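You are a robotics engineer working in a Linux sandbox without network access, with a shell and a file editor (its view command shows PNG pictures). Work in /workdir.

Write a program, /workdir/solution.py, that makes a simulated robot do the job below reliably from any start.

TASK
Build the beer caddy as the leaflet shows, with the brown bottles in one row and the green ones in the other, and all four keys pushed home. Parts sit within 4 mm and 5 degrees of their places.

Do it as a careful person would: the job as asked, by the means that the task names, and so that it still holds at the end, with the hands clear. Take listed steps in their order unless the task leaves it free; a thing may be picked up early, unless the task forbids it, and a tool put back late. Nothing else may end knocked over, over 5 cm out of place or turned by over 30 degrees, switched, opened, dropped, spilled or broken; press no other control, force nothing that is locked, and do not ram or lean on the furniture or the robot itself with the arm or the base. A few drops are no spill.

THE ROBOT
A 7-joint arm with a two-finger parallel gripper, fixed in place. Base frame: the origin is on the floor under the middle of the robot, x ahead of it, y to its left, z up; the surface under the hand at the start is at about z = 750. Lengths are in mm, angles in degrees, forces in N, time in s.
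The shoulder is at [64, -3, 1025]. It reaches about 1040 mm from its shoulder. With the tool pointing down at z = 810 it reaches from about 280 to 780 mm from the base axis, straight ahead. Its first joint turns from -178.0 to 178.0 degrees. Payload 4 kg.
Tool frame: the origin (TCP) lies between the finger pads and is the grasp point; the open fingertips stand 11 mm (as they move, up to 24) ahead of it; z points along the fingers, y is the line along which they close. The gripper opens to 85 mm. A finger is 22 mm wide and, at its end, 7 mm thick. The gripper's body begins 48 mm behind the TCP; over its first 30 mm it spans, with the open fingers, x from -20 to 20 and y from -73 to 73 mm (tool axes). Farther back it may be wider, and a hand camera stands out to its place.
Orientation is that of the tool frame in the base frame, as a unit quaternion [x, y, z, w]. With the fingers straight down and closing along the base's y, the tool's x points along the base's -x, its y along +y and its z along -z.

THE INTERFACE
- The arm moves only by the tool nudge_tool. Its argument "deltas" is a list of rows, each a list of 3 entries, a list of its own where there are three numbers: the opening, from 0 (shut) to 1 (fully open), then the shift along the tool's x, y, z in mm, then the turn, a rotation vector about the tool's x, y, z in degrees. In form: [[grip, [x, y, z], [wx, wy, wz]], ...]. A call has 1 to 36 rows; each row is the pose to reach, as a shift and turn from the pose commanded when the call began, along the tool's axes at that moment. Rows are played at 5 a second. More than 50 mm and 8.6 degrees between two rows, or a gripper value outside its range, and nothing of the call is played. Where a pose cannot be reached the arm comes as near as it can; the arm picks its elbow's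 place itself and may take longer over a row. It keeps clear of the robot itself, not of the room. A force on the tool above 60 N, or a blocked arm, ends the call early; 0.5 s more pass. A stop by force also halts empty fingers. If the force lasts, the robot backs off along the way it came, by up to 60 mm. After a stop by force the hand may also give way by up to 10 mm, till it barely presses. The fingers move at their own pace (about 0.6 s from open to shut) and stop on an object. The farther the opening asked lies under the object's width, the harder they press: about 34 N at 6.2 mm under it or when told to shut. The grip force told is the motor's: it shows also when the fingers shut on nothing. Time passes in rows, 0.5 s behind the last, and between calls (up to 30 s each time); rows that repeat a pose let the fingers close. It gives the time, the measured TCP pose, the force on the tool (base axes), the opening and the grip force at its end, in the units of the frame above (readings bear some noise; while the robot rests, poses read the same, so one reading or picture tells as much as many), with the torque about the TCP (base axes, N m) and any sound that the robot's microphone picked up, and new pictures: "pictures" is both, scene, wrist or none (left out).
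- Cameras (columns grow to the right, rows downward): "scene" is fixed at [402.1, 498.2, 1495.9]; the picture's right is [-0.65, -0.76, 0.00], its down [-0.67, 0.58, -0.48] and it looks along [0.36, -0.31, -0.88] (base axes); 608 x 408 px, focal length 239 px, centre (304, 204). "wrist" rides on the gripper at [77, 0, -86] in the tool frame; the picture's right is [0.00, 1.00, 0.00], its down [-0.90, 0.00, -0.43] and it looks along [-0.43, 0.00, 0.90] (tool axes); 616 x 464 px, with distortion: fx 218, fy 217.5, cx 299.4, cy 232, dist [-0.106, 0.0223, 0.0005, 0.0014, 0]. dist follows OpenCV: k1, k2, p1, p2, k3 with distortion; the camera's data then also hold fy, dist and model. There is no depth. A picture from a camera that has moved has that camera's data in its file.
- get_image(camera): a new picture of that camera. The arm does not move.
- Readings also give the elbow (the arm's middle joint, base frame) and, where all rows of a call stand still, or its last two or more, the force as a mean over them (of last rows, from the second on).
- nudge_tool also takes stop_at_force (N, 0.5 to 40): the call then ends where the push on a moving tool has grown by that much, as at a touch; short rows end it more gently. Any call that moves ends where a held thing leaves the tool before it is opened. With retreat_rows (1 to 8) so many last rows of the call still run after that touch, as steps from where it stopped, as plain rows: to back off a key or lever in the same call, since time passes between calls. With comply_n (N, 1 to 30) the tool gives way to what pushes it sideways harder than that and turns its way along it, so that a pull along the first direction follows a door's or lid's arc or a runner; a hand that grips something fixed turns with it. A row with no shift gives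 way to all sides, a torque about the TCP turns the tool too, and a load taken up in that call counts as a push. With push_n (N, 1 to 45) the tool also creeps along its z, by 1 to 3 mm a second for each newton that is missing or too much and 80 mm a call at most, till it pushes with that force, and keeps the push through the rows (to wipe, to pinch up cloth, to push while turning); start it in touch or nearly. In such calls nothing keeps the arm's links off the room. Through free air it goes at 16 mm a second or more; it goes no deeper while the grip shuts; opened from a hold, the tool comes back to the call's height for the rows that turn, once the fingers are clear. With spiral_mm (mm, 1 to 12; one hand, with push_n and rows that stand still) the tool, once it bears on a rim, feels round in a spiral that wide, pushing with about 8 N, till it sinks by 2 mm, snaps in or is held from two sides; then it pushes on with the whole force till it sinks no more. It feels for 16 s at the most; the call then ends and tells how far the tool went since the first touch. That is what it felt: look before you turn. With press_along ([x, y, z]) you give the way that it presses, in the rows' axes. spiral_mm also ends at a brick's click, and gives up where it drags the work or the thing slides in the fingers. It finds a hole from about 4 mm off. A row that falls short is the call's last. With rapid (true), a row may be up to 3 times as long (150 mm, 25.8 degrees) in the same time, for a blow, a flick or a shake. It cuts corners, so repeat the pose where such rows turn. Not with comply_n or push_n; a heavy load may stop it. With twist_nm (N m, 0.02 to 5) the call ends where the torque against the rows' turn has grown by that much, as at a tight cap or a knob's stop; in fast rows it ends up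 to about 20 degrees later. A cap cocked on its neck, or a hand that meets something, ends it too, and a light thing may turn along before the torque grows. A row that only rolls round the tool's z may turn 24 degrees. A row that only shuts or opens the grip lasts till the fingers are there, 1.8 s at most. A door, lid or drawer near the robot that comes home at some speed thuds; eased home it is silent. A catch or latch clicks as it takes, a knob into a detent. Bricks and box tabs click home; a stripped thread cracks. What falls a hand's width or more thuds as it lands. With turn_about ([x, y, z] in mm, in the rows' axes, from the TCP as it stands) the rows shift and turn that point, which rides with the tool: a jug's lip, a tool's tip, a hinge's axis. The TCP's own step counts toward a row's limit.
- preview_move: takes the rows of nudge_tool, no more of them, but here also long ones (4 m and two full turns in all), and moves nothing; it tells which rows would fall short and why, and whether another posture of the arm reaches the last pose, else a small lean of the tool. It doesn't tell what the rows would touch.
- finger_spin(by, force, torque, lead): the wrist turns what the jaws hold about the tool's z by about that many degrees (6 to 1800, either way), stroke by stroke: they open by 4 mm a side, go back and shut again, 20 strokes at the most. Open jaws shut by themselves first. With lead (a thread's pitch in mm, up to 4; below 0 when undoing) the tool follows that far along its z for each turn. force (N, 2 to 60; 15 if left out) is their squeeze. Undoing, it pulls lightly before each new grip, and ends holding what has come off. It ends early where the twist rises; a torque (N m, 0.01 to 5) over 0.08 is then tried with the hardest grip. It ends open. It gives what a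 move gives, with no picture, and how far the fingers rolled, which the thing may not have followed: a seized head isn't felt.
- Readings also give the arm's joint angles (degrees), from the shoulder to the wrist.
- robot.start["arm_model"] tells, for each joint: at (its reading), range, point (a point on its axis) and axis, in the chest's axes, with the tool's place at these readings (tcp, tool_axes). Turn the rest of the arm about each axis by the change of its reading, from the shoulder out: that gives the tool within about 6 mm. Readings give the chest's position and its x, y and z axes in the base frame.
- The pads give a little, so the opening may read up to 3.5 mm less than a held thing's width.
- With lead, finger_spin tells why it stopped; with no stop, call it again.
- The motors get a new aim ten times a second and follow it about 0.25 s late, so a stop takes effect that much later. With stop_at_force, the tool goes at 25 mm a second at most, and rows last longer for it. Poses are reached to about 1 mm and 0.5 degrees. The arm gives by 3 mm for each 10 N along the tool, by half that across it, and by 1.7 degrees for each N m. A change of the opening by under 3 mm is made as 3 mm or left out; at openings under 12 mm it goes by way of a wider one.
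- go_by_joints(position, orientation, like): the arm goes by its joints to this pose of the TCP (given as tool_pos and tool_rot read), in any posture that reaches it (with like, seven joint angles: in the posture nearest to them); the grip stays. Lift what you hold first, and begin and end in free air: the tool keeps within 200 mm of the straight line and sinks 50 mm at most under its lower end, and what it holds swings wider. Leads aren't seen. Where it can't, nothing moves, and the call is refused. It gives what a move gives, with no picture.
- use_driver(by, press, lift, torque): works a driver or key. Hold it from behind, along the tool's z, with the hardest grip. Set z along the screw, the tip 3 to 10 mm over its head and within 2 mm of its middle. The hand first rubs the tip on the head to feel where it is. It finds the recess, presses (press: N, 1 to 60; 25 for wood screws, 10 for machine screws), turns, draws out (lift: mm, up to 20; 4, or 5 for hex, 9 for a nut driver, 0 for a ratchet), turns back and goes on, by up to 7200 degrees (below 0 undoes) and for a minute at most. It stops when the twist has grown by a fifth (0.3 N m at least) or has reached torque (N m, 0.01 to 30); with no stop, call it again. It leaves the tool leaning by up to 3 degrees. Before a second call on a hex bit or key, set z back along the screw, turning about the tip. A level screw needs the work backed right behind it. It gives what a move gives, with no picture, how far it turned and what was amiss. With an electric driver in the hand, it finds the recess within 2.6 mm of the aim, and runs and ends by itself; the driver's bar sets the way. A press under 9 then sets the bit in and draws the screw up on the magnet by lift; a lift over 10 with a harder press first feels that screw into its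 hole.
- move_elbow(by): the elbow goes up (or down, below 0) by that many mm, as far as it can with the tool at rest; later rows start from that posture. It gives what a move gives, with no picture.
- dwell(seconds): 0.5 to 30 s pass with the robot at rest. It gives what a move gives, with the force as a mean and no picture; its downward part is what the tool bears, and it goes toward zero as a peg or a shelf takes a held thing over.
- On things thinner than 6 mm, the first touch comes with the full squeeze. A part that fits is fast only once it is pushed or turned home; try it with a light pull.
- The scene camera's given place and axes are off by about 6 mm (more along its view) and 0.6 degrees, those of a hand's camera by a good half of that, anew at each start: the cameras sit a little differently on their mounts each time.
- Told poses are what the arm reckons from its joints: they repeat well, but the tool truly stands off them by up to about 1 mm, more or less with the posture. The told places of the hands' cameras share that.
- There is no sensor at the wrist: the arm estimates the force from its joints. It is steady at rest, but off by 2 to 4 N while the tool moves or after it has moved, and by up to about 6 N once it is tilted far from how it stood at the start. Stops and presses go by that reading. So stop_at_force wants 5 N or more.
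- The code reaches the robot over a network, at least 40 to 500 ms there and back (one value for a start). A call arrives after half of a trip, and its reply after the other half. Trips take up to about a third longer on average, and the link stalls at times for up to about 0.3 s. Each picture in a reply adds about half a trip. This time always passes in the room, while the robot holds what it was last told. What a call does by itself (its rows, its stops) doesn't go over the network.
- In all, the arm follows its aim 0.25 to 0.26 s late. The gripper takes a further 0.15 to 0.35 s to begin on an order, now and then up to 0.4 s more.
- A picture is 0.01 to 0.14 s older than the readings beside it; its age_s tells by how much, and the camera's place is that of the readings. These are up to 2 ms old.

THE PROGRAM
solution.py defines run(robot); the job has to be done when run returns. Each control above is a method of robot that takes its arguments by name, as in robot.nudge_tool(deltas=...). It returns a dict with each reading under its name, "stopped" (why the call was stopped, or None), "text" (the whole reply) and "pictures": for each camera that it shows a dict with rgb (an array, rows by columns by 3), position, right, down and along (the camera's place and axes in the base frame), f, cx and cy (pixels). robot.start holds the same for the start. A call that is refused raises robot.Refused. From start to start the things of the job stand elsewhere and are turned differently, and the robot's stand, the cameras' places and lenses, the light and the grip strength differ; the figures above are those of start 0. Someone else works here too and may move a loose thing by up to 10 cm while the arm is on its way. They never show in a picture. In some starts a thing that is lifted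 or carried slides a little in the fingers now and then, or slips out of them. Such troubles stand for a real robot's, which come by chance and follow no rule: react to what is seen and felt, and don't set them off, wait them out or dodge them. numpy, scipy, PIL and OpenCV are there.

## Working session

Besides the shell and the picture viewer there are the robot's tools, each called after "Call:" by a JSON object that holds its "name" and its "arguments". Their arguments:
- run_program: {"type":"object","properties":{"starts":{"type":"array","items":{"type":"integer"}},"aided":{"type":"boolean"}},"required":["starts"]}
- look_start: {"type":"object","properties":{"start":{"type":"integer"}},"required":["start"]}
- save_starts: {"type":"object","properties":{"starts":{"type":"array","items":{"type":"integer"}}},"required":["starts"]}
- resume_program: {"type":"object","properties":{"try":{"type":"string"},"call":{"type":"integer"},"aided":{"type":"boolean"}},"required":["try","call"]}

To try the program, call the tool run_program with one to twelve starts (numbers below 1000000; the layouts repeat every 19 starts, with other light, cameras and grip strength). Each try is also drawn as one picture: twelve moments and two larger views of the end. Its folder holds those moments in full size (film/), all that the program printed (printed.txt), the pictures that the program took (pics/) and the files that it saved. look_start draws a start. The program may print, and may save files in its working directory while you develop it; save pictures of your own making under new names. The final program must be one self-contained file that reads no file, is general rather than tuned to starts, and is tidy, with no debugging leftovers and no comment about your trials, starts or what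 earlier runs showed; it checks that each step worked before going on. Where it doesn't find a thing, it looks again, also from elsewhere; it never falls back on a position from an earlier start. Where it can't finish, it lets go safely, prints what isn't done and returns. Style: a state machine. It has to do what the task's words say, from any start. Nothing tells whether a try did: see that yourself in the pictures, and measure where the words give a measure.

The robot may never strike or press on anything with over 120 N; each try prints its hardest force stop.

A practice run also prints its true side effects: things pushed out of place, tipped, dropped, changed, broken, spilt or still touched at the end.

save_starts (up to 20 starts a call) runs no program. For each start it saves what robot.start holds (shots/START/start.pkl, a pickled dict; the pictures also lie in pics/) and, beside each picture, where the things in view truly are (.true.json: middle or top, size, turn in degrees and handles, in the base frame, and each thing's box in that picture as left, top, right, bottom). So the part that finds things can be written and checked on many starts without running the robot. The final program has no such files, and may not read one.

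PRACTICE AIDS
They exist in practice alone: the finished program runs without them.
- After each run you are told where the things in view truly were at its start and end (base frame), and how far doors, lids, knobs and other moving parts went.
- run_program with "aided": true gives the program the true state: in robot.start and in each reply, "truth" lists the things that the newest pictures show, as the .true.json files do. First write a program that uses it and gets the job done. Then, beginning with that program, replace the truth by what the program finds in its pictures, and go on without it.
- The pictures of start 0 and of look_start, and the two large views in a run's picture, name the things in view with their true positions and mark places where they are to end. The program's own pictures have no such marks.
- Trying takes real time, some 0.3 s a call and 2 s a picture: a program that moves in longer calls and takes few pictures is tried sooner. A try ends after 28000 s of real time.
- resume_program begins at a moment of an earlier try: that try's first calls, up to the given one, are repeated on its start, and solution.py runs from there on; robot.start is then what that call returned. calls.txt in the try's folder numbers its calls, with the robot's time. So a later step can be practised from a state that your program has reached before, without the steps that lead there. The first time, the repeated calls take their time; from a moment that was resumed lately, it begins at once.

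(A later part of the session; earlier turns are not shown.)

View /workdir/v/a.png

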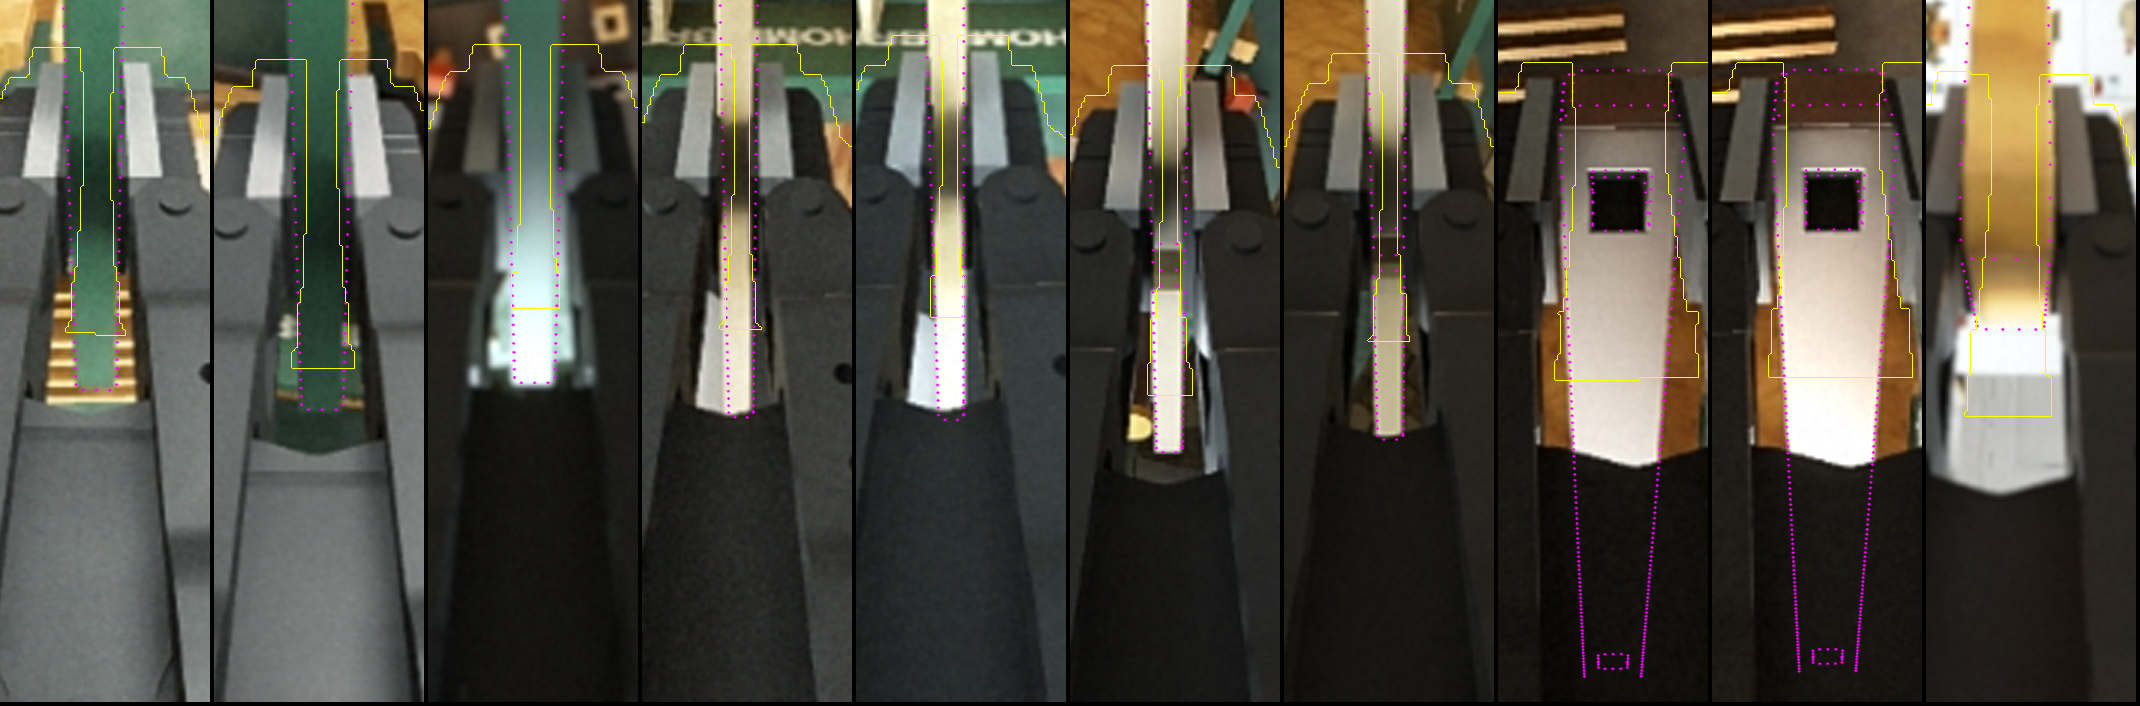

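```bash
cd /workdir && wc -l src/*.py && cat src/a_geom.py src/b_parts.py src/c_view.py
```

```text
   225 src/a_geom.py
    97 src/b_parts.py
   242 src/c_view.py
   162 src/d_kinds.py
   445 src/e_find.py
   155 src/f_arm.py
   457 src/g_plan.py
   504 src/h_job.py
  2287 total
import copy
import functools
import itertools

import cv2
import numpy as np
from scipy import ndimage
from scipy.sparse import csgraph
from scipy.spatial import ConvexHull
from scipy.spatial.transform import Rotation

TABLE = 750.0
BOARD = 8.0
UP = np.array([0.0, 0.0, 1.0])


# ---------------------------------------------------------------- poses (4 x 4, mm, degrees)

def shift(x=0.0, y=0.0, z=0.0):
    T = np.eye(4)
    T[:3, 3] = x, y, z
    return T


def turn(x=0.0, y=0.0, z=0.0):
    T = np.eye(4)
    T[:3, :3] = cv2.Rodrigues(np.radians([x, y, z]))[0]
    return T


def inv(T):
    out = np.eye(4)
    out[:3, :3] = T[:3, :3].T
    out[:3, 3] = -T[:3, :3].T @ T[:3, 3]
    return out


def carry(T, points):
    return np.asarray(points, float) @ T[:3, :3].T + T[:3, 3]


def screw(v):
    return shift(*v[:3]) @ turn(*v[3:])


def unscrew(T):
    return np.r_[T[:3, 3], Rotation.from_matrix(T[:3, :3]).as_rotvec(degrees=True)]


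def flat(x, y, z, yaw):
    return shift(x, y, z) @ turn(z=yaw)


def yaw_of(T):
    return np.degrees(np.arctan2(T[1, 0], T[0, 0]))


def levelled(T):
    """The pose, standing on the table."""
    return flat(T[0, 3], T[1, 3], TABLE, yaw_of(T))


def tilt_of(T):
    return np.degrees(np.arccos(np.clip(T[2, 2], -1, 1)))


def bearing(v):
    return np.degrees(np.arctan2(v[1], v[0]))


def wrap(angle, period=360.0):
    return (angle + period / 2) % period - period / 2


def norm(v):
    return np.linalg.norm(v, axis=-1)


def ramp(x, zero, one):
    return np.clip((x - zero) / (one - zero), 0, 1)


def raised(T, dz):
    return shift(z=dz) @ T


def hand_pose(point, heading, pitch=0.0):
    """Fingers down, the camera behind them as seen along the heading; pitch swings them forward."""
    return shift(*point) @ turn(z=heading) @ turn(y=180.0 - pitch)


# ---------------------------------------------------------------- shapes

def box(xs, ys, zs):
    return np.array(list(itertools.product(xs, ys, zs)), float)


def plate(outline, thickness):
    """A convex outline in x and z, with its thickness along y."""
    return np.array([(x, y, z) for x, z in outline for y in (-thickness / 2, thickness / 2)], float)


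def mirrored(solids, axis):
    flip = np.ones(3)
    flip[axis] = -1
    return list(solids) + [s * flip for s in solids]


def circle(radius, z, count=12):
    angles = np.linspace(0, 2 * np.pi, count, endpoint=False)
    return np.c_[radius * np.cos(angles), radius * np.sin(angles), np.full(count, float(z))]


def hull_of(corners):
    """Face planes and edges of a convex solid."""
    equations = ConvexHull(corners).equations
    planes = equations[np.unique(np.round(equations, 4) + 0.0, axis=0, return_index=True)[1]]
    touching = np.abs(corners @ planes[:, :3].T + planes[:, 3]) < 1e-3
    edges = [(corners[i], corners[j]) for i, j in itertools.combinations(range(len(corners)), 2)
             if np.sum(touching[i] & touching[j]) >= 2 and norm(corners[i] - corners[j]) > 1e-3]
    return planes, edges


def skin(solid, spacing):
    """Points all over a convex solid's surface."""
    planes, edges = hull_of(solid)
    points = [np.linspace(a, b, int(norm(b - a) / spacing) + 2) for a, b in edges]
    for plane in planes:
        face = solid[np.abs(solid @ plane[:3] + plane[3]) < 1e-3]
        middle = face.mean(0)
        axes = np.linalg.svd(face - middle)[2][:2]
        steps = np.arange(-12, 13) * 2.0 * spacing
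        grid = middle + box(steps, steps, [0])[:, :2] @ axes
        points.append(grid[(grid @ planes[:, :3].T + planes[:, 3]).max(1) < 1e-3])
    return np.unique(np.round(np.vstack(points), 1), axis=0)


class Shape:
    """A union of convex solids."""

    def __init__(self, solids, spacing=3.0):
        self.solids, self.spacing = solids, spacing
        self.hulls = [hull_of(s) for s in solids]
        most = max(len(p) for p, _ in self.hulls)
        self.planes = np.array([p[np.arange(most) % len(p)] for p, _ in self.hulls])
        self.bounds = np.array([(s.min(0), s.max(0)) for s in solids])
        self.corners = np.vstack(solids)
        self.low, self.high = self.corners.min(0), self.corners.max(0)
        self.centre = (self.low + self.high) / 2
        self.radius = norm(self.high - self.low) / 2

    def surface(self):
        return np.vstack([skin(s, 3 * self.spacing) for s in self.solids])

    def creases(self):
        """Points along the edges that show, and the edges' directions there."""
        points, ways = [], []
        for a, b in (edge for _, edges in self.hulls for edge in edges):
            length = norm(b - a)
            if length < 3.5:
                continue
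            count = int((length - 2.5) / self.spacing) + 1
            way = (b - a) / length
            on_edge = (a + b) / 2 + (np.arange(count) - (count - 1) / 2)[:, None] * self.spacing * way
            u = np.cross(way, [0.3, 0.5, 0.81])
            u /= norm(u)
            ring = circle(0.2, 0, 24) @ np.array([u, np.cross(way, u), way])
            inside = self.heights((on_edge[:, None] + ring).reshape(-1, 3)).max(2).min(1) < 1e-6
            filled = inside.reshape(count, -1).mean(1)
            real = (np.abs(filled - 0.5) > 0.09) & (filled < 0.95)
            points.append(on_edge[real])
            ways.append(np.tile(way, (real.sum(), 1)))
        return np.vstack(points), np.vstack(ways)

    def edges(self, eye):
        return self.creases

    def heights(self, points):
        flat_planes = self.planes.reshape(-1, 4)
        return (points @ flat_planes[:, :3].T + flat_planes[:, 3]).reshape(len(points), *self.planes.shape[:2])

    def distance(self, points):
        """Distance from the shape, on the safe side; below 0 inside."""
        beyond = np.maximum(self.bounds[:, 0] - points[:, None], points[:, None] - self.bounds[:, 1])
        by_bounds, by_faces = norm(np.maximum(beyond, 0)), self.heights(points).max(2)
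        return np.where(by_faces > 0, np.maximum(by_bounds, by_faces), by_faces).min(1)

    def hides(self, eye, points, grow=-0.05):
        """Whether the shape lies between the eye and each point."""
        at_eye = self.heights(eye[None]) - grow
        slope = self.heights(points) - grow - at_eye
        slope[np.abs(slope) < 1e-9] = 1e-9
        crossing = -at_eye / slope
        enter = np.where(slope < 0, crossing, 0.0).max(2)
        leave = np.where(slope > 0, crossing, 1.0).min(2)
        return (np.maximum(enter, 0.0) < np.minimum(leave, 1.0)).any(1)


class Round(Shape):
    """A stack of cut cones (r0, z0, r1, z1) round the z axis, with some rims (r, z) that show as edges."""

    def __init__(self, cones, rims):
        super().__init__([np.vstack([circle(r0, z0), circle(r1, z1)]) for r0, z0, r1, z1 in cones], 4.0)
        self.cones, self.rims = np.array(cones, float), np.vstack([circle(r, z, 36) for r, z in rims])

    def edges(self, eye):
        points, ways = [self.rims], [np.cross(UP, self.rims) / norm(self.rims[:, :2])[:, None]]
        for r0, z0, r1, z1 in self.cones:
            slope = (r1 - r0) / (z1 - z0)
            facing = (r0 + slope * (eye[2] - z0)) / max(norm(eye[:2]), 1e-6)
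            if abs(facing) < 0.98 and z1 - z0 > 8:
                heights = np.arange(z0 + 3, z1 - 2, self.spacing)[:, None]
                for angle in np.arctan2(eye[1], eye[0]) + np.arccos(facing) * np.array([1, -1]):
                    out = np.array([np.cos(angle), np.sin(angle), 0])
                    points.append((r0 + slope * (heights - z0)) * out + heights * UP)
                    ways.append(np.tile((UP + slope * out) / np.hypot(1, slope), (len(heights), 1)))
        return np.vstack(points), np.vstack(ways)

    def distance(self, points):
        r, z = norm(points[:, :2])[:, None], points[:, 2:]
        r0, z0, r1, z1 = self.cones.T
        slope = (r1 - r0) / (z1 - z0)
        return np.maximum((r - r0 - slope * (z - z0)) / np.hypot(1, slope), np.maximum(z0 - z, z - z1)).min(1)


# ---------------------------------------------------------------- the parts
# Each part stands on its origin, with x along its length and z up.

def frame(xs, ys, zs, hole_xs, hole_ys):
    """A flat box with an upright hole."""
    return [box((xs[0], hole_xs[0]), ys, zs), box((hole_xs[1], xs[1]), ys, zs),
            box(hole_xs, (ys[0], hole_ys[0]), zs), box(hole_xs, (hole_ys[1], ys[1]), zs)]


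def tapered(x0, x1, ys, zs, bevel):
    return np.vstack([box([x0], ys, zs), box([x1], (ys[0] + bevel, ys[1] - bevel), (zs[0] + bevel, zs[1] - bevel))])


FLOOR = Shape(
    mirrored([box((-96, 96), (3.5, 62), (14, 26)), box((-96, 96), (44, 60), (0, 14))], 1)
    + [box((-96, 96), (-3.5, 3.5), (14, 21))]
    + mirrored(frame((96, 133), (-30, 30), (14, 26), (108, 123), (-5.5, 5.5))
               + [tapered(133, 136, (-30, 30), (14, 26), 2)], 0))

END = Shape(
    [box((-30.5, 30.5), (-6, 6), (0, 13.5)), box((-30.5, 30.5), (-6, 6), (26.5, 75))]
    + mirrored([box((30.5, 86), (-6, 6), (0, 75)),
                plate([(72.5, 75), (86, 75), (86, 115), (74.5, 115), (72.5, 113)], 12),
                plate([(0, 75), (62.5, 75), (62.5, 113), (60.5, 115), (0, 115)], 12),
                plate([(11.5, 115), (56, 115), (27, 260), (19, 268), (11.5, 268)], 12)], 0)
    + [box((-11.5, 11.5), (-6, 6), (115, 237.6)), box((-11.5, 11.5), (-6, 6), (254.6, 268))])
SIDE = Shape([box((-122, 122), (-4.5, 4.5), (40, 80)), box((-95.5, 95.5), (-4.5, 4.5), (0, 40))]
             + mirrored([box((108.5, 122), (-4.5, 4.5), (0, 40))], 0))
LONG = Shape([np.vstack([box((-95, 95), (-3, 3), (3, 35)), box((-93, 93), (-1.5, 1.5), [0])]),
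              plate([(-28.5, 35), (28.5, 35), (28.5, 63), (26.5, 65), (-26.5, 65), (-28.5, 63)], 6)]
             + mirrored([plate([(35.5, 35), (95, 35), (95, 65), (37.5, 65), (35.5, 63)], 6)], 0))
SHORT = Shape([box((-62, 62), (-3, 3), (30, 60))]
              + mirrored([plate([(3.5, 30), (62, 30), (62, 2), (60, 0), (5.5, 0), (3.5, 2)], 6)], 0))
HANDLE = Shape([box((-108, 108), (-11, 11), (0, 16))]
               + mirrored([box((108, 123), (5.5, 11), (0, 16)), box((108, 123), (-11, -5.5), (0, 16)),
                           box((123, 133), (-11, 11), (0, 16)), tapered(133, 136, (-11, 11), (0, 16), 2)], 0))
KEY = Shape([np.vstack([box((-7, 7), (-5, 5), (2.5, 22)), box((-5, 5), (-3, 3), [0])]),
             box((-7, 7), (-11, 11), (22, 44))], 2.0)
BOTTLE = Round([(27.6, 0, 27.6, 105), (27.6, 105, 13, 150), (13, 150, 13, 186), (14, 186, 14, 191)],
               [(27.6, 0), (14, 191)])
LABELLED_BOTTLE = Round(BOTTLE.cones, [(27.6, 0), (27.6, 34), (27.6, 91)])

RACK_PITCH = 44.0
RACK = Shape([box((-158, 158), (-196, 66), (-BOARD, 0))]
             + [box((x - reach, x + reach), (RACK_PITCH * row + side * (half + 0.5), RACK_PITCH * row + side * (half + 8.5)),
                    (0, 22))
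                for x, row, half, reach in ((-80, 1, 3, 45), (80, 1, 3, 45), (0, 0, 3, 65), (0, -1, 4.5, 65),
                                            (0, -2, 4.5, 65), (0, -3, 6, 65), (0, -4, 6, 65)) for side in (1, -1)])
SOCKETS = np.array([(x, -54.0, 0.0) for x in (-120, -40, 40, 120)])
SOCKET_TOP = 24.0
TRAY = Shape([box((-158, 158), (-80, 190), (-BOARD, 0))]
             + [box((x - 11.5, x + 11.5), (y - 14, y + 14), (0, SOCKET_TOP)) for x, y, _ in SOCKETS]
             + mirrored([box((65, 75), (-19, 19), (0, 12))] + mirrored([box((65, 75), (11.5, 19), (12, 26))], 1), 0))
LEAFLET_SLOPE = 0.65
LEAFLET = Shape([box((-213, 213), (-3, 200), (0, 6)),
                 np.vstack([box((-213, 213), (-3, 170), [0]), box((-213, 213), (158, 170), [252])])])
PEDESTAL = Shape([box((-150, 150), (-110, 110), (0, 1100))])


# ---------------------------------------------------------------- the hand (tool frame)

def fingertip(opening):
    """How far the fingertips stand ahead of the TCP."""
    return -32.8 + np.sqrt(57.5 ** 2 - (opening / 2 - 5.5) ** 2)


def link(a, b, radius, half_width):
    """A bar between two points in y and z."""
    ends = np.vstack([circle(radius, 0, 6)[:, :2] + end for end in (a, b)])
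    return np.array([(x, y, z) for x in (-half_width, half_width) for y, z in ends[ConvexHull(ends).vertices]])


WRIST = Shape([box((-20, 20), (-22, 22), (-78, -49)), np.vstack([box((-20, 20), (-38, 38), (-78, -64)), circle(38, -104, 8)]),
               np.vstack([circle(39, -104, 8), circle(39, -230, 8)]),
               np.vstack([circle(41, -230, 8), circle(60, -290, 8), circle(60, -365, 8)]),
               box((-53, -30), (-16, 16), (-118, -84)), box((35, 80), (-45, 45), (-170, -135)),
               box((35, 98), (-13, 13), (-135, -105)), box((65, 98), (-13, 13), (-105, -83))], 4.0)


@functools.lru_cache(maxsize=None)
def fingers(opening):
    half, tip = opening / 2, fingertip(opening)
    swing = np.radians(33.2) - np.arcsin((half - 5.5) / 57.5)
    knuckle = 30.6 + 31.7 * np.cos(swing), -83.5 + 31.7 * np.sin(swing)
    inner, outer = (half + 7.5, tip - 44.5), (half + 25.5, tip - 51)
    return Shape(mirrored([box((-11, 11), (half, half + 7.5), (tip - 38, tip)),
                           np.vstack([box((-8, 8), (half + 7, half + 12), [tip - 6]),
                                      box((-8, 8), (half + 7, half + 14), [tip - 38])]),
                           link(inner, outer, 7, 13), link((13.2, -77.5), inner, 6, 18.5),
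                           link(knuckle, outer, 7, 13.5), link((30.6, -83.5), knuckle, 7, 13.5)], 1), 2.0)


@functools.lru_cache(maxsize=None)
def hand_points(opening):
    return np.vstack([fingers(opening).surface, WRIST.surface])


# ---------------------------------------------------------------- pictures

class Camera:
    """What all pictures of a camera share: its place on the hand, the correction of its told pose, its white balance."""

    def __init__(self):
        self.place, self.mount, self.gains = np.eye(4), np.eye(4), np.ones(3, np.float32)


class View:
    """One picture with its place, and with the hand's pose and opening at that time."""

    def __init__(self, picture, camera, tool, opening):
        self.rgb = np.asarray(picture["rgb"])[..., :3].astype(np.float32)
        u, _, vt = np.linalg.svd(np.array([picture["right"], picture["down"], picture["along"]], float).T)
        self.told = shift(*picture["position"])
        self.told[:3, :3] = u @ vt
        self.camera, self.tool, self.opening = camera, tool, int(round(opening))
        self.focal = np.array([picture["f"], picture.get("fy", picture["f"])], float)
        self.middle = np.array([picture["cx"], picture["cy"]], float)
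        self.lens = np.array(picture.get("dist", np.zeros(5)), float)

    @property
    def pose(self):
        return self.told @ self.camera.mount

    @property
    def eye(self):
        return self.pose[:3, 3]

    def pixels(self, points, pose=None):
        local = carry(inv(self.pose if pose is None else pose), points)
        depth = np.maximum(local[..., 2], 1e-3)
        x, y = local[..., 0] / depth, local[..., 1] / depth
        r2 = np.minimum(x * x + y * y, 9.0)
        k1, k2, p1, p2, k3 = self.lens
        radial = 1 + r2 * (k1 + r2 * (k2 + r2 * k3))
        bent = np.stack([x * radial + 2 * p1 * x * y + p2 * (r2 + 2 * x * x),
                         y * radial + p1 * (r2 + 2 * y * y) + 2 * p2 * x * y], -1)
        return np.clip(bent * self.focal + self.middle, -1e4, 1e4)

    def rays(self, pixels):
        matrix = np.array([[self.focal[0], 0, self.middle[0]], [0, self.focal[1], self.middle[1]], [0, 0, 1]])
        ideal = cv2.undistortPointsIter(np.asarray(pixels, float).reshape(-1, 1, 2), matrix, self.lens, None, None,
                                        (cv2.TERM_CRITERIA_COUNT, 20, 0))[:, 0]
        rays = np.c_[ideal, np.ones(len(ideal))] @ self.pose[:3, :3].T
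        return rays / norm(rays)[:, None]

    def on_level(self, pixels, z):
        rays = self.rays(pixels)
        return self.eye + rays * ((z - self.eye[2]) / np.minimum(rays[:, 2], -1e-3))[:, None]

    def frames(self, pixels, border=3):
        height, width = self.rgb.shape[:2]
        return ((pixels >= border) & (pixels <= (width - 1 - border, height - 1 - border))).all(-1)

    def around(self, solids):
        """A mask that is 0 on some convex solids, and 1 elsewhere."""
        mask = np.ones(self.rgb.shape[:2], np.uint8)
        for solid in solids:
            points = np.linspace(solid[:, None], solid, 7).reshape(-1, 3)
            points = points[(points - self.eye) @ self.pose[:3, 2] > 0.2 * norm(points - self.eye)]
            if len(points):
                cv2.fillConvexPoly(mask, cv2.convexHull(np.round(self.pixels(points)).astype(np.int32)), 0)
        return cv2.erode(mask, np.ones((4, 4)), borderValue=0).astype(np.float32)

    def unmasked(self):
        return self.around([carry(self.tool, solid) for solid in fingers(self.opening).solids + WRIST.solids[:2]])

    def grain(self):
        slope = ndimage.gaussian_filter1d(cv2.blur(self.rgb, (1, 3))[::6], 0.65, axis=1, order=1)
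        return max(0.75, np.percentile(norm(slope), 30))

    def ignoring(self, bodies):
        """This view with the bodies masked, as the hand is."""
        view = copy.copy(self)
        view.colours = self.colours
        view.unmasked = self.unmasked * self.around([carry(T, solid) for shape, T in bodies for solid in shape.solids])
        return view

    def colours(self):
        """For each material, how much each pixel looks like it."""
        red, green, blue = np.log(cv2.GaussianBlur(self.rgb, (3, 3), 0.5) * self.camera.gains + 6).transpose(2, 0, 1)
        warm, cool, light = red - green, blue - green, red - np.log(120.0)
        plain = ramp(warm, -0.16, -0.07) * ramp(warm, 0.47, 0.35)
        found = {
            "table": ramp(warm, -0.06, -0.14) * ramp(cool, -0.48, -0.38),
            "paint": ramp(warm, -0.1, -0.25) * ramp(cool, -0.48, -0.38),
            "wood": plain * ramp(light, -0.1, 0.25) * ramp(cool, -0.15, -0.32) * ramp(cool, -1.05, -0.85),
            "bright": plain * ramp(light, -0.05, 0.3) * ramp(cool, -1.05, -0.85),
            "white": ramp(np.abs(warm), 0.16, 0.09) * ramp(cool, -0.26, -0.16) * ramp(light, -0.5, -0.15),
            "board": ramp(warm, 0.0, 0.07) * ramp(warm, 0.32, 0.22) * ramp(light, 0.3, 0.0) * ramp(cool, -0.42, -0.32),
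            "walnut": ramp(warm, 0.14, 0.24) * ramp(warm, 0.55, 0.42) * ramp(light, 0.45, 0.2) * ramp(cool, -0.55, -0.42),
            "orange": ramp(warm + 0.5 * cool, 0.08, 0.22)
            * np.maximum(ramp(light + 0.6 * warm, 0.3, 0.65), ramp(warm, 0.45, 0.65)),
            "gold": ramp(cool, -0.65, -0.9) * ramp(warm, -0.02, 0.08) * ramp(warm, 0.55, 0.43),
            "brown": ramp(warm, 0.0, 0.4) * ramp(light + 0.6 * warm, 0.65, 0.3),
            "green": ramp(warm, -0.12, -0.28) * ramp(cool, -0.3, -0.48)}
        found["amber"] = np.maximum(found["brown"], found["gold"])
        found["pale ale"] = np.maximum(found["green"], 0.4 * found["white"])
        found["shank"] = np.maximum.reduce([found["bright"] * ramp(cool, -0.05, -0.2), 0.25 * found["orange"],
                                            0.8 * ramp(warm + cool, -0.15, -0.28) * plain])
        return {name: np.round(255 * image).astype(np.uint8) for name, image in found.items()}

    def tint(self, colour, pixels):
        return sample(self.colours[colour], pixels) / np.float32(255)

    def sees(self, points, things=()):
        """Which points are in the picture, and neither behind the hand nor behind one of the things."""
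        pixels = self.pixels(points)
        seen = self.frames(pixels) & (sample(self.unmasked, pixels) > 0.9)
        for shape, T in things:
            back = inv(T)
            which = np.flatnonzero(seen)
            eye, local = carry(back, self.eye), carry(back, points[which])
            ray = local - eye
            nearest = np.clip(ray @ (shape.centre - eye) / np.sum(ray * ray, 1), 0, 1)
            near = norm(eye + ray * nearest[:, None] - shape.centre) < shape.radius + 3
            if near.any():
                seen[which[near][shape.hides(eye, local[near])]] = False
        return seen


def sample(image, pixels):
    """The image at an array of pixels."""
    count = pixels.size // 2
    table = np.zeros((-(-count // 256) * 256 + 256, 2), np.float32)
    table[:count] = pixels.reshape(-1, 2)
    values = cv2.remap(image, table.reshape(-1, 256, 2), None, cv2.INTER_LINEAR, borderMode=cv2.BORDER_REPLICATE)
    return values.reshape(len(table), -1)[:count].reshape(pixels.shape[:-1] + image.shape[2:])


def balance(views):
    """Sets the camera's white balance by the table's green."""
    spots = box(np.arange(280, 900, 15), np.arange(-600, 600, 15), [TABLE])
    seen = np.vstack([sample(view.rgb, view.pixels(spots[view.sees(spots)])) for view in views]) + 6
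    tints = np.log(seen / seen[:, 1:2])
    green = (tints[:, 0] < -0.08) & (tints[:, 2] > -0.5) & (tints[:, 2] < 0.15)
    if green.mean() > 0.1:
        views[0].camera.gains = np.exp((-0.24, 0, -0.18) - np.median(tints[green], 0)).astype(np.float32)


def evidence(views, colour, points, doubt=0.05):
    """How much the points look like a material, as a mean over the views that show them."""
    total, weight = 0.0, doubt
    for view in views:
        pixels, ray = view.pixels(points), view.eye - points
        steep = np.maximum(ray[..., 2] ** 2 / np.sum(ray * ray, -1), 0.3)
        shown = sample(view.unmasked, pixels) * steep
        total, weight = total + shown * view.tint(colour, pixels), weight + shown
    return total / weight


def find_edges(view, points, ways, reach):
    """For model edge points: the nearby picture edge, the direction across it, and its contrast. The lens blurs the
    light itself, so that is where an edge is located. In the shade, contrast counts as much more as the grain allows."""
    at = view.pixels(points)
    along = view.pixels(points + 0.5 * ways) - at
    along /= np.maximum(norm(along), 1e-9)[:, None]
    across = along[:, ::-1] * (1, -1)
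    steps = np.arange(-reach - 2.0, reach + 2.01, 0.5)
    line = at[:, None] + steps[None, :, None] * across[:, None]
    profile = sum(sample(view.rgb, line + k * along[:, None]) for k in (-1.0, 0.0, 1.0)) / 3
    contrast, slope = (2 * norm(ndimage.gaussian_filter1d(levels, 1.3, axis=1, order=1, mode="nearest"))
                       for levels in (profile, profile ** 2.2))
    contrast *= np.clip(90 / (profile.mean(2) + 1), 1, max(1, 1.5 / view.grain))
    inner = slope[:, 1:-1]
    peaks = (inner >= slope[:, :-2]) & (inner > slope[:, 2:]) & (np.abs(steps[1:-1]) <= reach)
    merit = np.sqrt(contrast[:, 1:-1]) * peaks * np.exp(-(steps[1:-1] / reach) ** 2)
    best = merit.argmax(1) + 1
    rows = np.arange(len(at))
    before, top, after = slope[rows, best - 1], slope[rows, best], slope[rows, best + 1]
    offset = steps[best] + 0.25 * np.clip((after - before) / np.maximum(2 * top - before - after, 1e-6), -1, 1)
    return at + offset[:, None] * across, across, contrast[rows, best] * (merit.max(1) > 0)


class Fit:
    """The outcome of fitting: values, how many edge points of the leading things the pictures bear out (as a share
    and as a count), that share for the other things (support), and a merit by which fits of the same things compare."""

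    def __init__(self, values, borne_out, leading, ways):
        self.values, self.borne_out, self.ways = values, borne_out, ways
        self.count = int(np.sum(borne_out & leading))
        self.share = self.count / max(leading.sum(), 1)
        self.support = (np.sum(borne_out & ~leading) + 20) / (np.sum(~leading) + 30)
        self.merit = np.sum((borne_out - 0.4) * (1 + leading))


def fit_edges(views, layout, leeway, reaches=(6, 4, 3, 2, 2), others=(), mount=None, start=None, group=1):
    """Finds the values for which the things of layout(values, view) lie best on the pictures' edges.

    leeway is how far each value is expected to be from 0; mount(values) may give the camera's correction. The
    first `group` things are those whose agreement is counted.
    """
    leeway = np.asarray(leeway, float)
    values = np.zeros(len(leeway)) if start is None else np.array(start, float)
    borne_out, leading, directions = np.zeros(0, bool), np.zeros(0, bool), np.zeros((0, 3))
    for reach in reaches:
        if mount:
            views[0].camera.mount = mount(values)
        matches, turned = [], []
        for view in views:
            things = layout(values, view)
            for index, (shape, T) in enumerate(things):
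                points, ways = shape.edges(carry(inv(T), view.eye))
                seen = view.sees(carry(T, points), list(things) + list(others))
                if seen.any():
                    found = find_edges(view, carry(T, points[seen]), ways[seen] @ T[:3, :3].T, reach)
                    matches.append((view, index, points[seen], *found))
                    turned.append(ways[seen] @ T[:3, :3].T)
        if not matches:
            break

        def misses(trial):
            placed = {view: layout(trial, view) for view in views}
            correction = mount(trial) if mount else None
            return np.concatenate([
                np.sum((view.pixels(carry(placed[view][index][1], points),
                                    None if correction is None else view.told @ correction) - target) * across, 1)
                for view, index, points, target, across, _ in matches])

        contrast = np.concatenate([m[-1] for m in matches])
        trust = np.clip((contrast - 3.0) / 15.0, 0, 1)
        base = misses(values)
        slopes = np.array([(misses(values + 0.01 * e) - base) / 0.01 for e in np.eye(len(values))]).T
        step = np.zeros(len(values))
        for scale in np.geomspace(reach / 1.5, max(0.4, reach / 5), 5):
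            weight = trust / (1 + ((base + slopes @ step) / scale) ** 2) ** 2
            normal = (slopes.T * weight) @ slopes + np.diag(1 / leeway ** 2)
            step = -np.linalg.solve(normal, slopes.T @ (weight * base) + values / leeway ** 2)
        values = values + step
        borne_out = (np.abs(base + slopes @ step) < 0.8) & (contrast > 5.0)
        leading = np.concatenate([np.full(len(m[2]), m[1] < group) for m in matches])
        directions = np.vstack(turned)
    if mount:
        views[0].camera.mount = mount(values)
    return Fit(values, borne_out, leading, directions)
```

```bash
cd /workdir && cat src/d_kinds.py
```

```text
# ---------------------------------------------------------------- kinds of parts, and the world

class Kind:
    """A sort of part: its shape, points (colour, points) by which it is known, and the turns that leave it the same."""

    def __init__(self, name, shape, marks, spins=(0, 180)):
        self.name, self.shape, self.marks = name, shape, marks
        self.symmetries = [turn(z=spin) for spin in spins]
        self.grasps = []


def bottle_kind(name, glass, cap):
    body = np.vstack([circle(r, z, 6) for r, z in ((23, 8), (23, 55), (23, 100), (14, 130), (9, 160), (9, 178))])
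    return Kind(name, BOTTLE, [(glass, body), (cap, circle(10, 190, 8))], range(0, 360, 15))


floor_kind = Kind("floor", FLOOR, [("wood", np.vstack([box((-90, -30, 30, 90), (-56, -20, 20, 56), [25]),
                                                       box((-130, 130), (-24, 24), [25])]))])
end_kind = Kind("end", END, [("bright", np.vstack([box((-78, -45, 45, 78), [0], (40, 68)), box((-45, 45), [0], [130]),
                                                   box((-28, 0, 28), [0], (170, 215)), box((-18, 18), [0], [258])]))])
side_kind = Kind("side", SIDE, [("paint", box((-116, -88, 88, 116), [0], (46, 60, 76)))])
long_kind = Kind("long divider", LONG, [("bright", box((-90, -65, -45, -20, 20, 45, 65, 90), [0], (40, 61)))])
short_kind = Kind("short divider", SHORT, [("bright", box((-57, -35, -12, 12, 35, 57), [0], (36, 56)))])
handle_kind = Kind("handle", HANDLE, [("walnut", box((-130, -95, -55, -20, 20, 55, 95, 130), (-7, 7), [13]))])
key_kind = Kind("key", KEY, [("orange", box((-4, 4), (-7, 7), (26, 40)))])
brown_kind = bottle_kind("brown bottle", "amber", "gold")
green_kind = bottle_kind("green bottle", "pale ale", "white")
BOTTLES = (brown_kind, green_kind)

RACK_SLOTS = ([(short_kind, shift(x, RACK_PITCH)) for x in (-80, 80)]
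              + [(kind, shift(y=-RACK_PITCH * row))
                 for row, kind in enumerate((long_kind, side_kind, side_kind, end_kind, end_kind))])
HANDLE_REST = shift(z=12)


class Grasp:
    """The tool's pose in a part's frame, given by the middle of the fingertips when the part rests as `rest` says.
    A rough one serves for stopovers only."""

    def __init__(self, tip, heading, pitch, width, cost, gap=8.0, rough=False, rest=np.eye(4)):
        self.hold = inv(rest) @ hand_pose(tip, heading, pitch) @ shift(z=-fingertip(width))
        self.width, self.cost, self.rough = width, cost, rough
        self.opening = int(min(width + 2 * gap, 85))

    def depth(self, shape):
        """How far the part reaches in between the pads, where 5 mm of their width bear on it."""
        back = np.arange(0.5, 24)
        pads = box((self.width / 2 - 0.3, 0.3 - self.width / 2), np.arange(-10.5, 11), fingertip(self.width) - back)[:, (1, 0, 2)]
        borne = (shape.distance(carry(self.hold, pads)) < 0).reshape(2, -1, len(back)).sum(1) >= 5
        return np.max(back * borne, 1).min()


def edge_grasps(z, width, xs, gap=8.0):
    """Grasps of a panel's top edge. From the first of the places along it, the camera sees the panel's corners best."""
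    return [Grasp((x, 0, z), 0, pitch, width, abs(x - xs[0]) / 20 + abs(pitch) / 12, gap) for x in xs for pitch in PITCHES]


def key_grasps():
    """Grasps across either side of the head: in its middle, and keeping off the planes of one face and of the shoulder.
    Rough ones take a key that stands on its head or lies in a tight spot, across or from end to end."""
    grasps = []

    def add(tip, lean, width, cost, rest, gap=6.0, rough=False):
        pair = [Grasp(tip, 180, lean, width, cost, gap, rough, rest), Grasp(tip, 0, -lean, width, cost + 0.2, gap, rough, rest)]
        depth = pair[0].depth(KEY)
        for grasp in pair if depth > 3 else ():
            grasp.cost += 4 * ramp(depth, 7.5, 3)
            grasps.append(grasp)

    for upright, width, half in ((np.eye(4), 22, 7), (turn(z=90), 14, 11)):
        for lean in (0, 15, 25, 32, 40, 50, 60, 70, 80, 90):
            sin, cos = np.sin(np.radians(lean)), np.cos(np.radians(lean))
            add((2.5 - half + 11 * cos, 0, 24.5 + 11 * sin), lean, width, 0.6, upright)
            if lean < 45:
                add((-7 * sin, 0, 33 - 7 * cos), lean, width, 0.0, upright)
        for lean in (125, 140, 160, 180):
            sin, cos = np.sin(np.radians(lean)), np.cos(np.radians(lean))
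            add((2.5 - half - 11 * cos, 0, 41.5 - 11 * sin), lean, width, 1.5, upright, rough=True)
        for above, gap in itertools.product((2.5, 9.5 if half == 7 else 12.5), (6, 3.5)):
            cost = 2 + (6 - gap) / 2 + above / 8
            for lean, z in itertools.product((70, 90, 110), (26, 33, 40)):
                out = above - half + 11 * abs(np.cos(np.radians(lean)))
                add((out, 0, z), lean, width, cost + abs(z - 33) / 10, upright, gap, True)
            for lean in (0, 15, -15):
                across = turn(z=90) @ turn(y=-90) @ shift(z=-22) @ upright
                add((0, 0, above - half + 11 * abs(np.sin(np.radians(lean)))), lean, 44, cost + 1, across, gap, True)
    return grasps


PITCHES = (0, 12, -12, 24, -24, 36, -36)
floor_kind.grasps = [Grasp((x + 12 * way * np.sin(np.radians(pitch)), 0, 10), 90 - 90 * way, pitch, 60, abs(pitch) / 15)
                     for x in (-117, 117) for way in (1, -1) for pitch in PITCHES]
end_kind.grasps = [Grasp((x + 19 * np.sin(np.radians(pitch)), 0, z - 19 * np.cos(np.radians(pitch))), 0, pitch, 12,
                         abs(pitch) / 15 + cost) for x, z, cost in ((0, 249, 0), (-13, 255, 1), (13, 255, 1)) for pitch in PITCHES]
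side_kind.grasps = edge_grasps(52, 9, (62, 0))
long_kind.grasps = edge_grasps(41, 6, (0, 15, -15))
short_kind.grasps = edge_grasps(38, 6, (-19, 19), 5.0)
BEHIND_MIDDLE = [Grasp((-28 + pitch / 5, 0, -1), 0, pitch, 22, abs(pitch - 24) / 5) for pitch in (0, 12, 18, 24, 30)]
NEAR_TIP = [Grasp((-70, 0, -1), heading, 0, 22, cost) for heading, cost in ((0, 0), (180, 0.5))]
handle_kind.grasps = BEHIND_MIDDLE + NEAR_TIP
key_kind.grasps = key_grasps()
BY_THE_NECK = [Grasp((14 * np.sin(np.radians(pitch)), 0, 176 - 14 * np.cos(np.radians(pitch))), 0, pitch, 28, cost, 12)
               for pitch, cost in ((12, 0), (0, 0.6), (24, 0.8), (36, 1.8), (-12, 3))]
brown_kind.grasps = green_kind.grasps = BY_THE_NECK + [
    Grasp((-12 * np.sin(np.radians(lean)), 0, 78 - 12 * np.cos(np.radians(lean))), 0, -lean, 55, 3, 12)
    for lean in (60, 75, 90, 105, 120)]


class Thing:
    """A part and where it is; once built in, `seat` is its pose on the caddy's floor."""

    def __init__(self, kind, pose):
        self.kind, self.shape, self.pose, self.seat = kind, kind.shape, pose, None

    @property
    def middle(self):
        return carry(self.pose, self.shape.centre)


def swayed(seat, sway):
    """A seat on the caddy's floor, when the handle and its keys stand `sway` off the middle."""
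    return shift(x=sway) @ seat if seat[2, 3] > 200 else seat


class World:
    def __init__(self):
        self.rack = self.tray = self.leaflet = self.floor = self.site = self.table = None
        self.things, self.sway = [], 0.0

    def fixtures(self):
        found = [(RACK, self.rack), (TRAY, self.tray), (LEAFLET, self.leaflet), (PEDESTAL, np.eye(4))]
        return [(shape, T) for shape, T in found if T is not None]

    def bodies(self, without=()):
        return self.fixtures() + [(t.shape, t.pose) for t in self.things if t not in without]

    def loose(self, kind=None):
        return [t for t in self.things if t.seat is None and kind in (None, t.kind)]

    def built(self, kind=None):
        return [t for t in self.things if t.seat is not None and kind in (None, t.kind)]

    def astray(self):
        """Whether the bare floor has yet to be taken to the site."""
        apart = norm(carry(self.floor.pose, FLOOR.corners)[:, None] - carry(self.site, FLOOR.corners)).min(1).max()
        return len(self.built()) == 1 and bool(apart > 10)

    def set_caddy(self, pose, sway=None):
        self.sway = self.sway if sway is None else sway
        for thing in self.built():
            thing.pose = pose @ swayed(thing.seat, self.sway)

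    def ground(self, point):
        """The height of the table or board under a point."""
        for shape, T in ((RACK, self.rack), (TRAY, self.tray)):
            if T is not None:
                local = carry(inv(T), point)[:2]
                if np.all((local > shape.low[:2]) & (local < shape.high[:2])):
                    return TABLE + BOARD
        return TABLE
```

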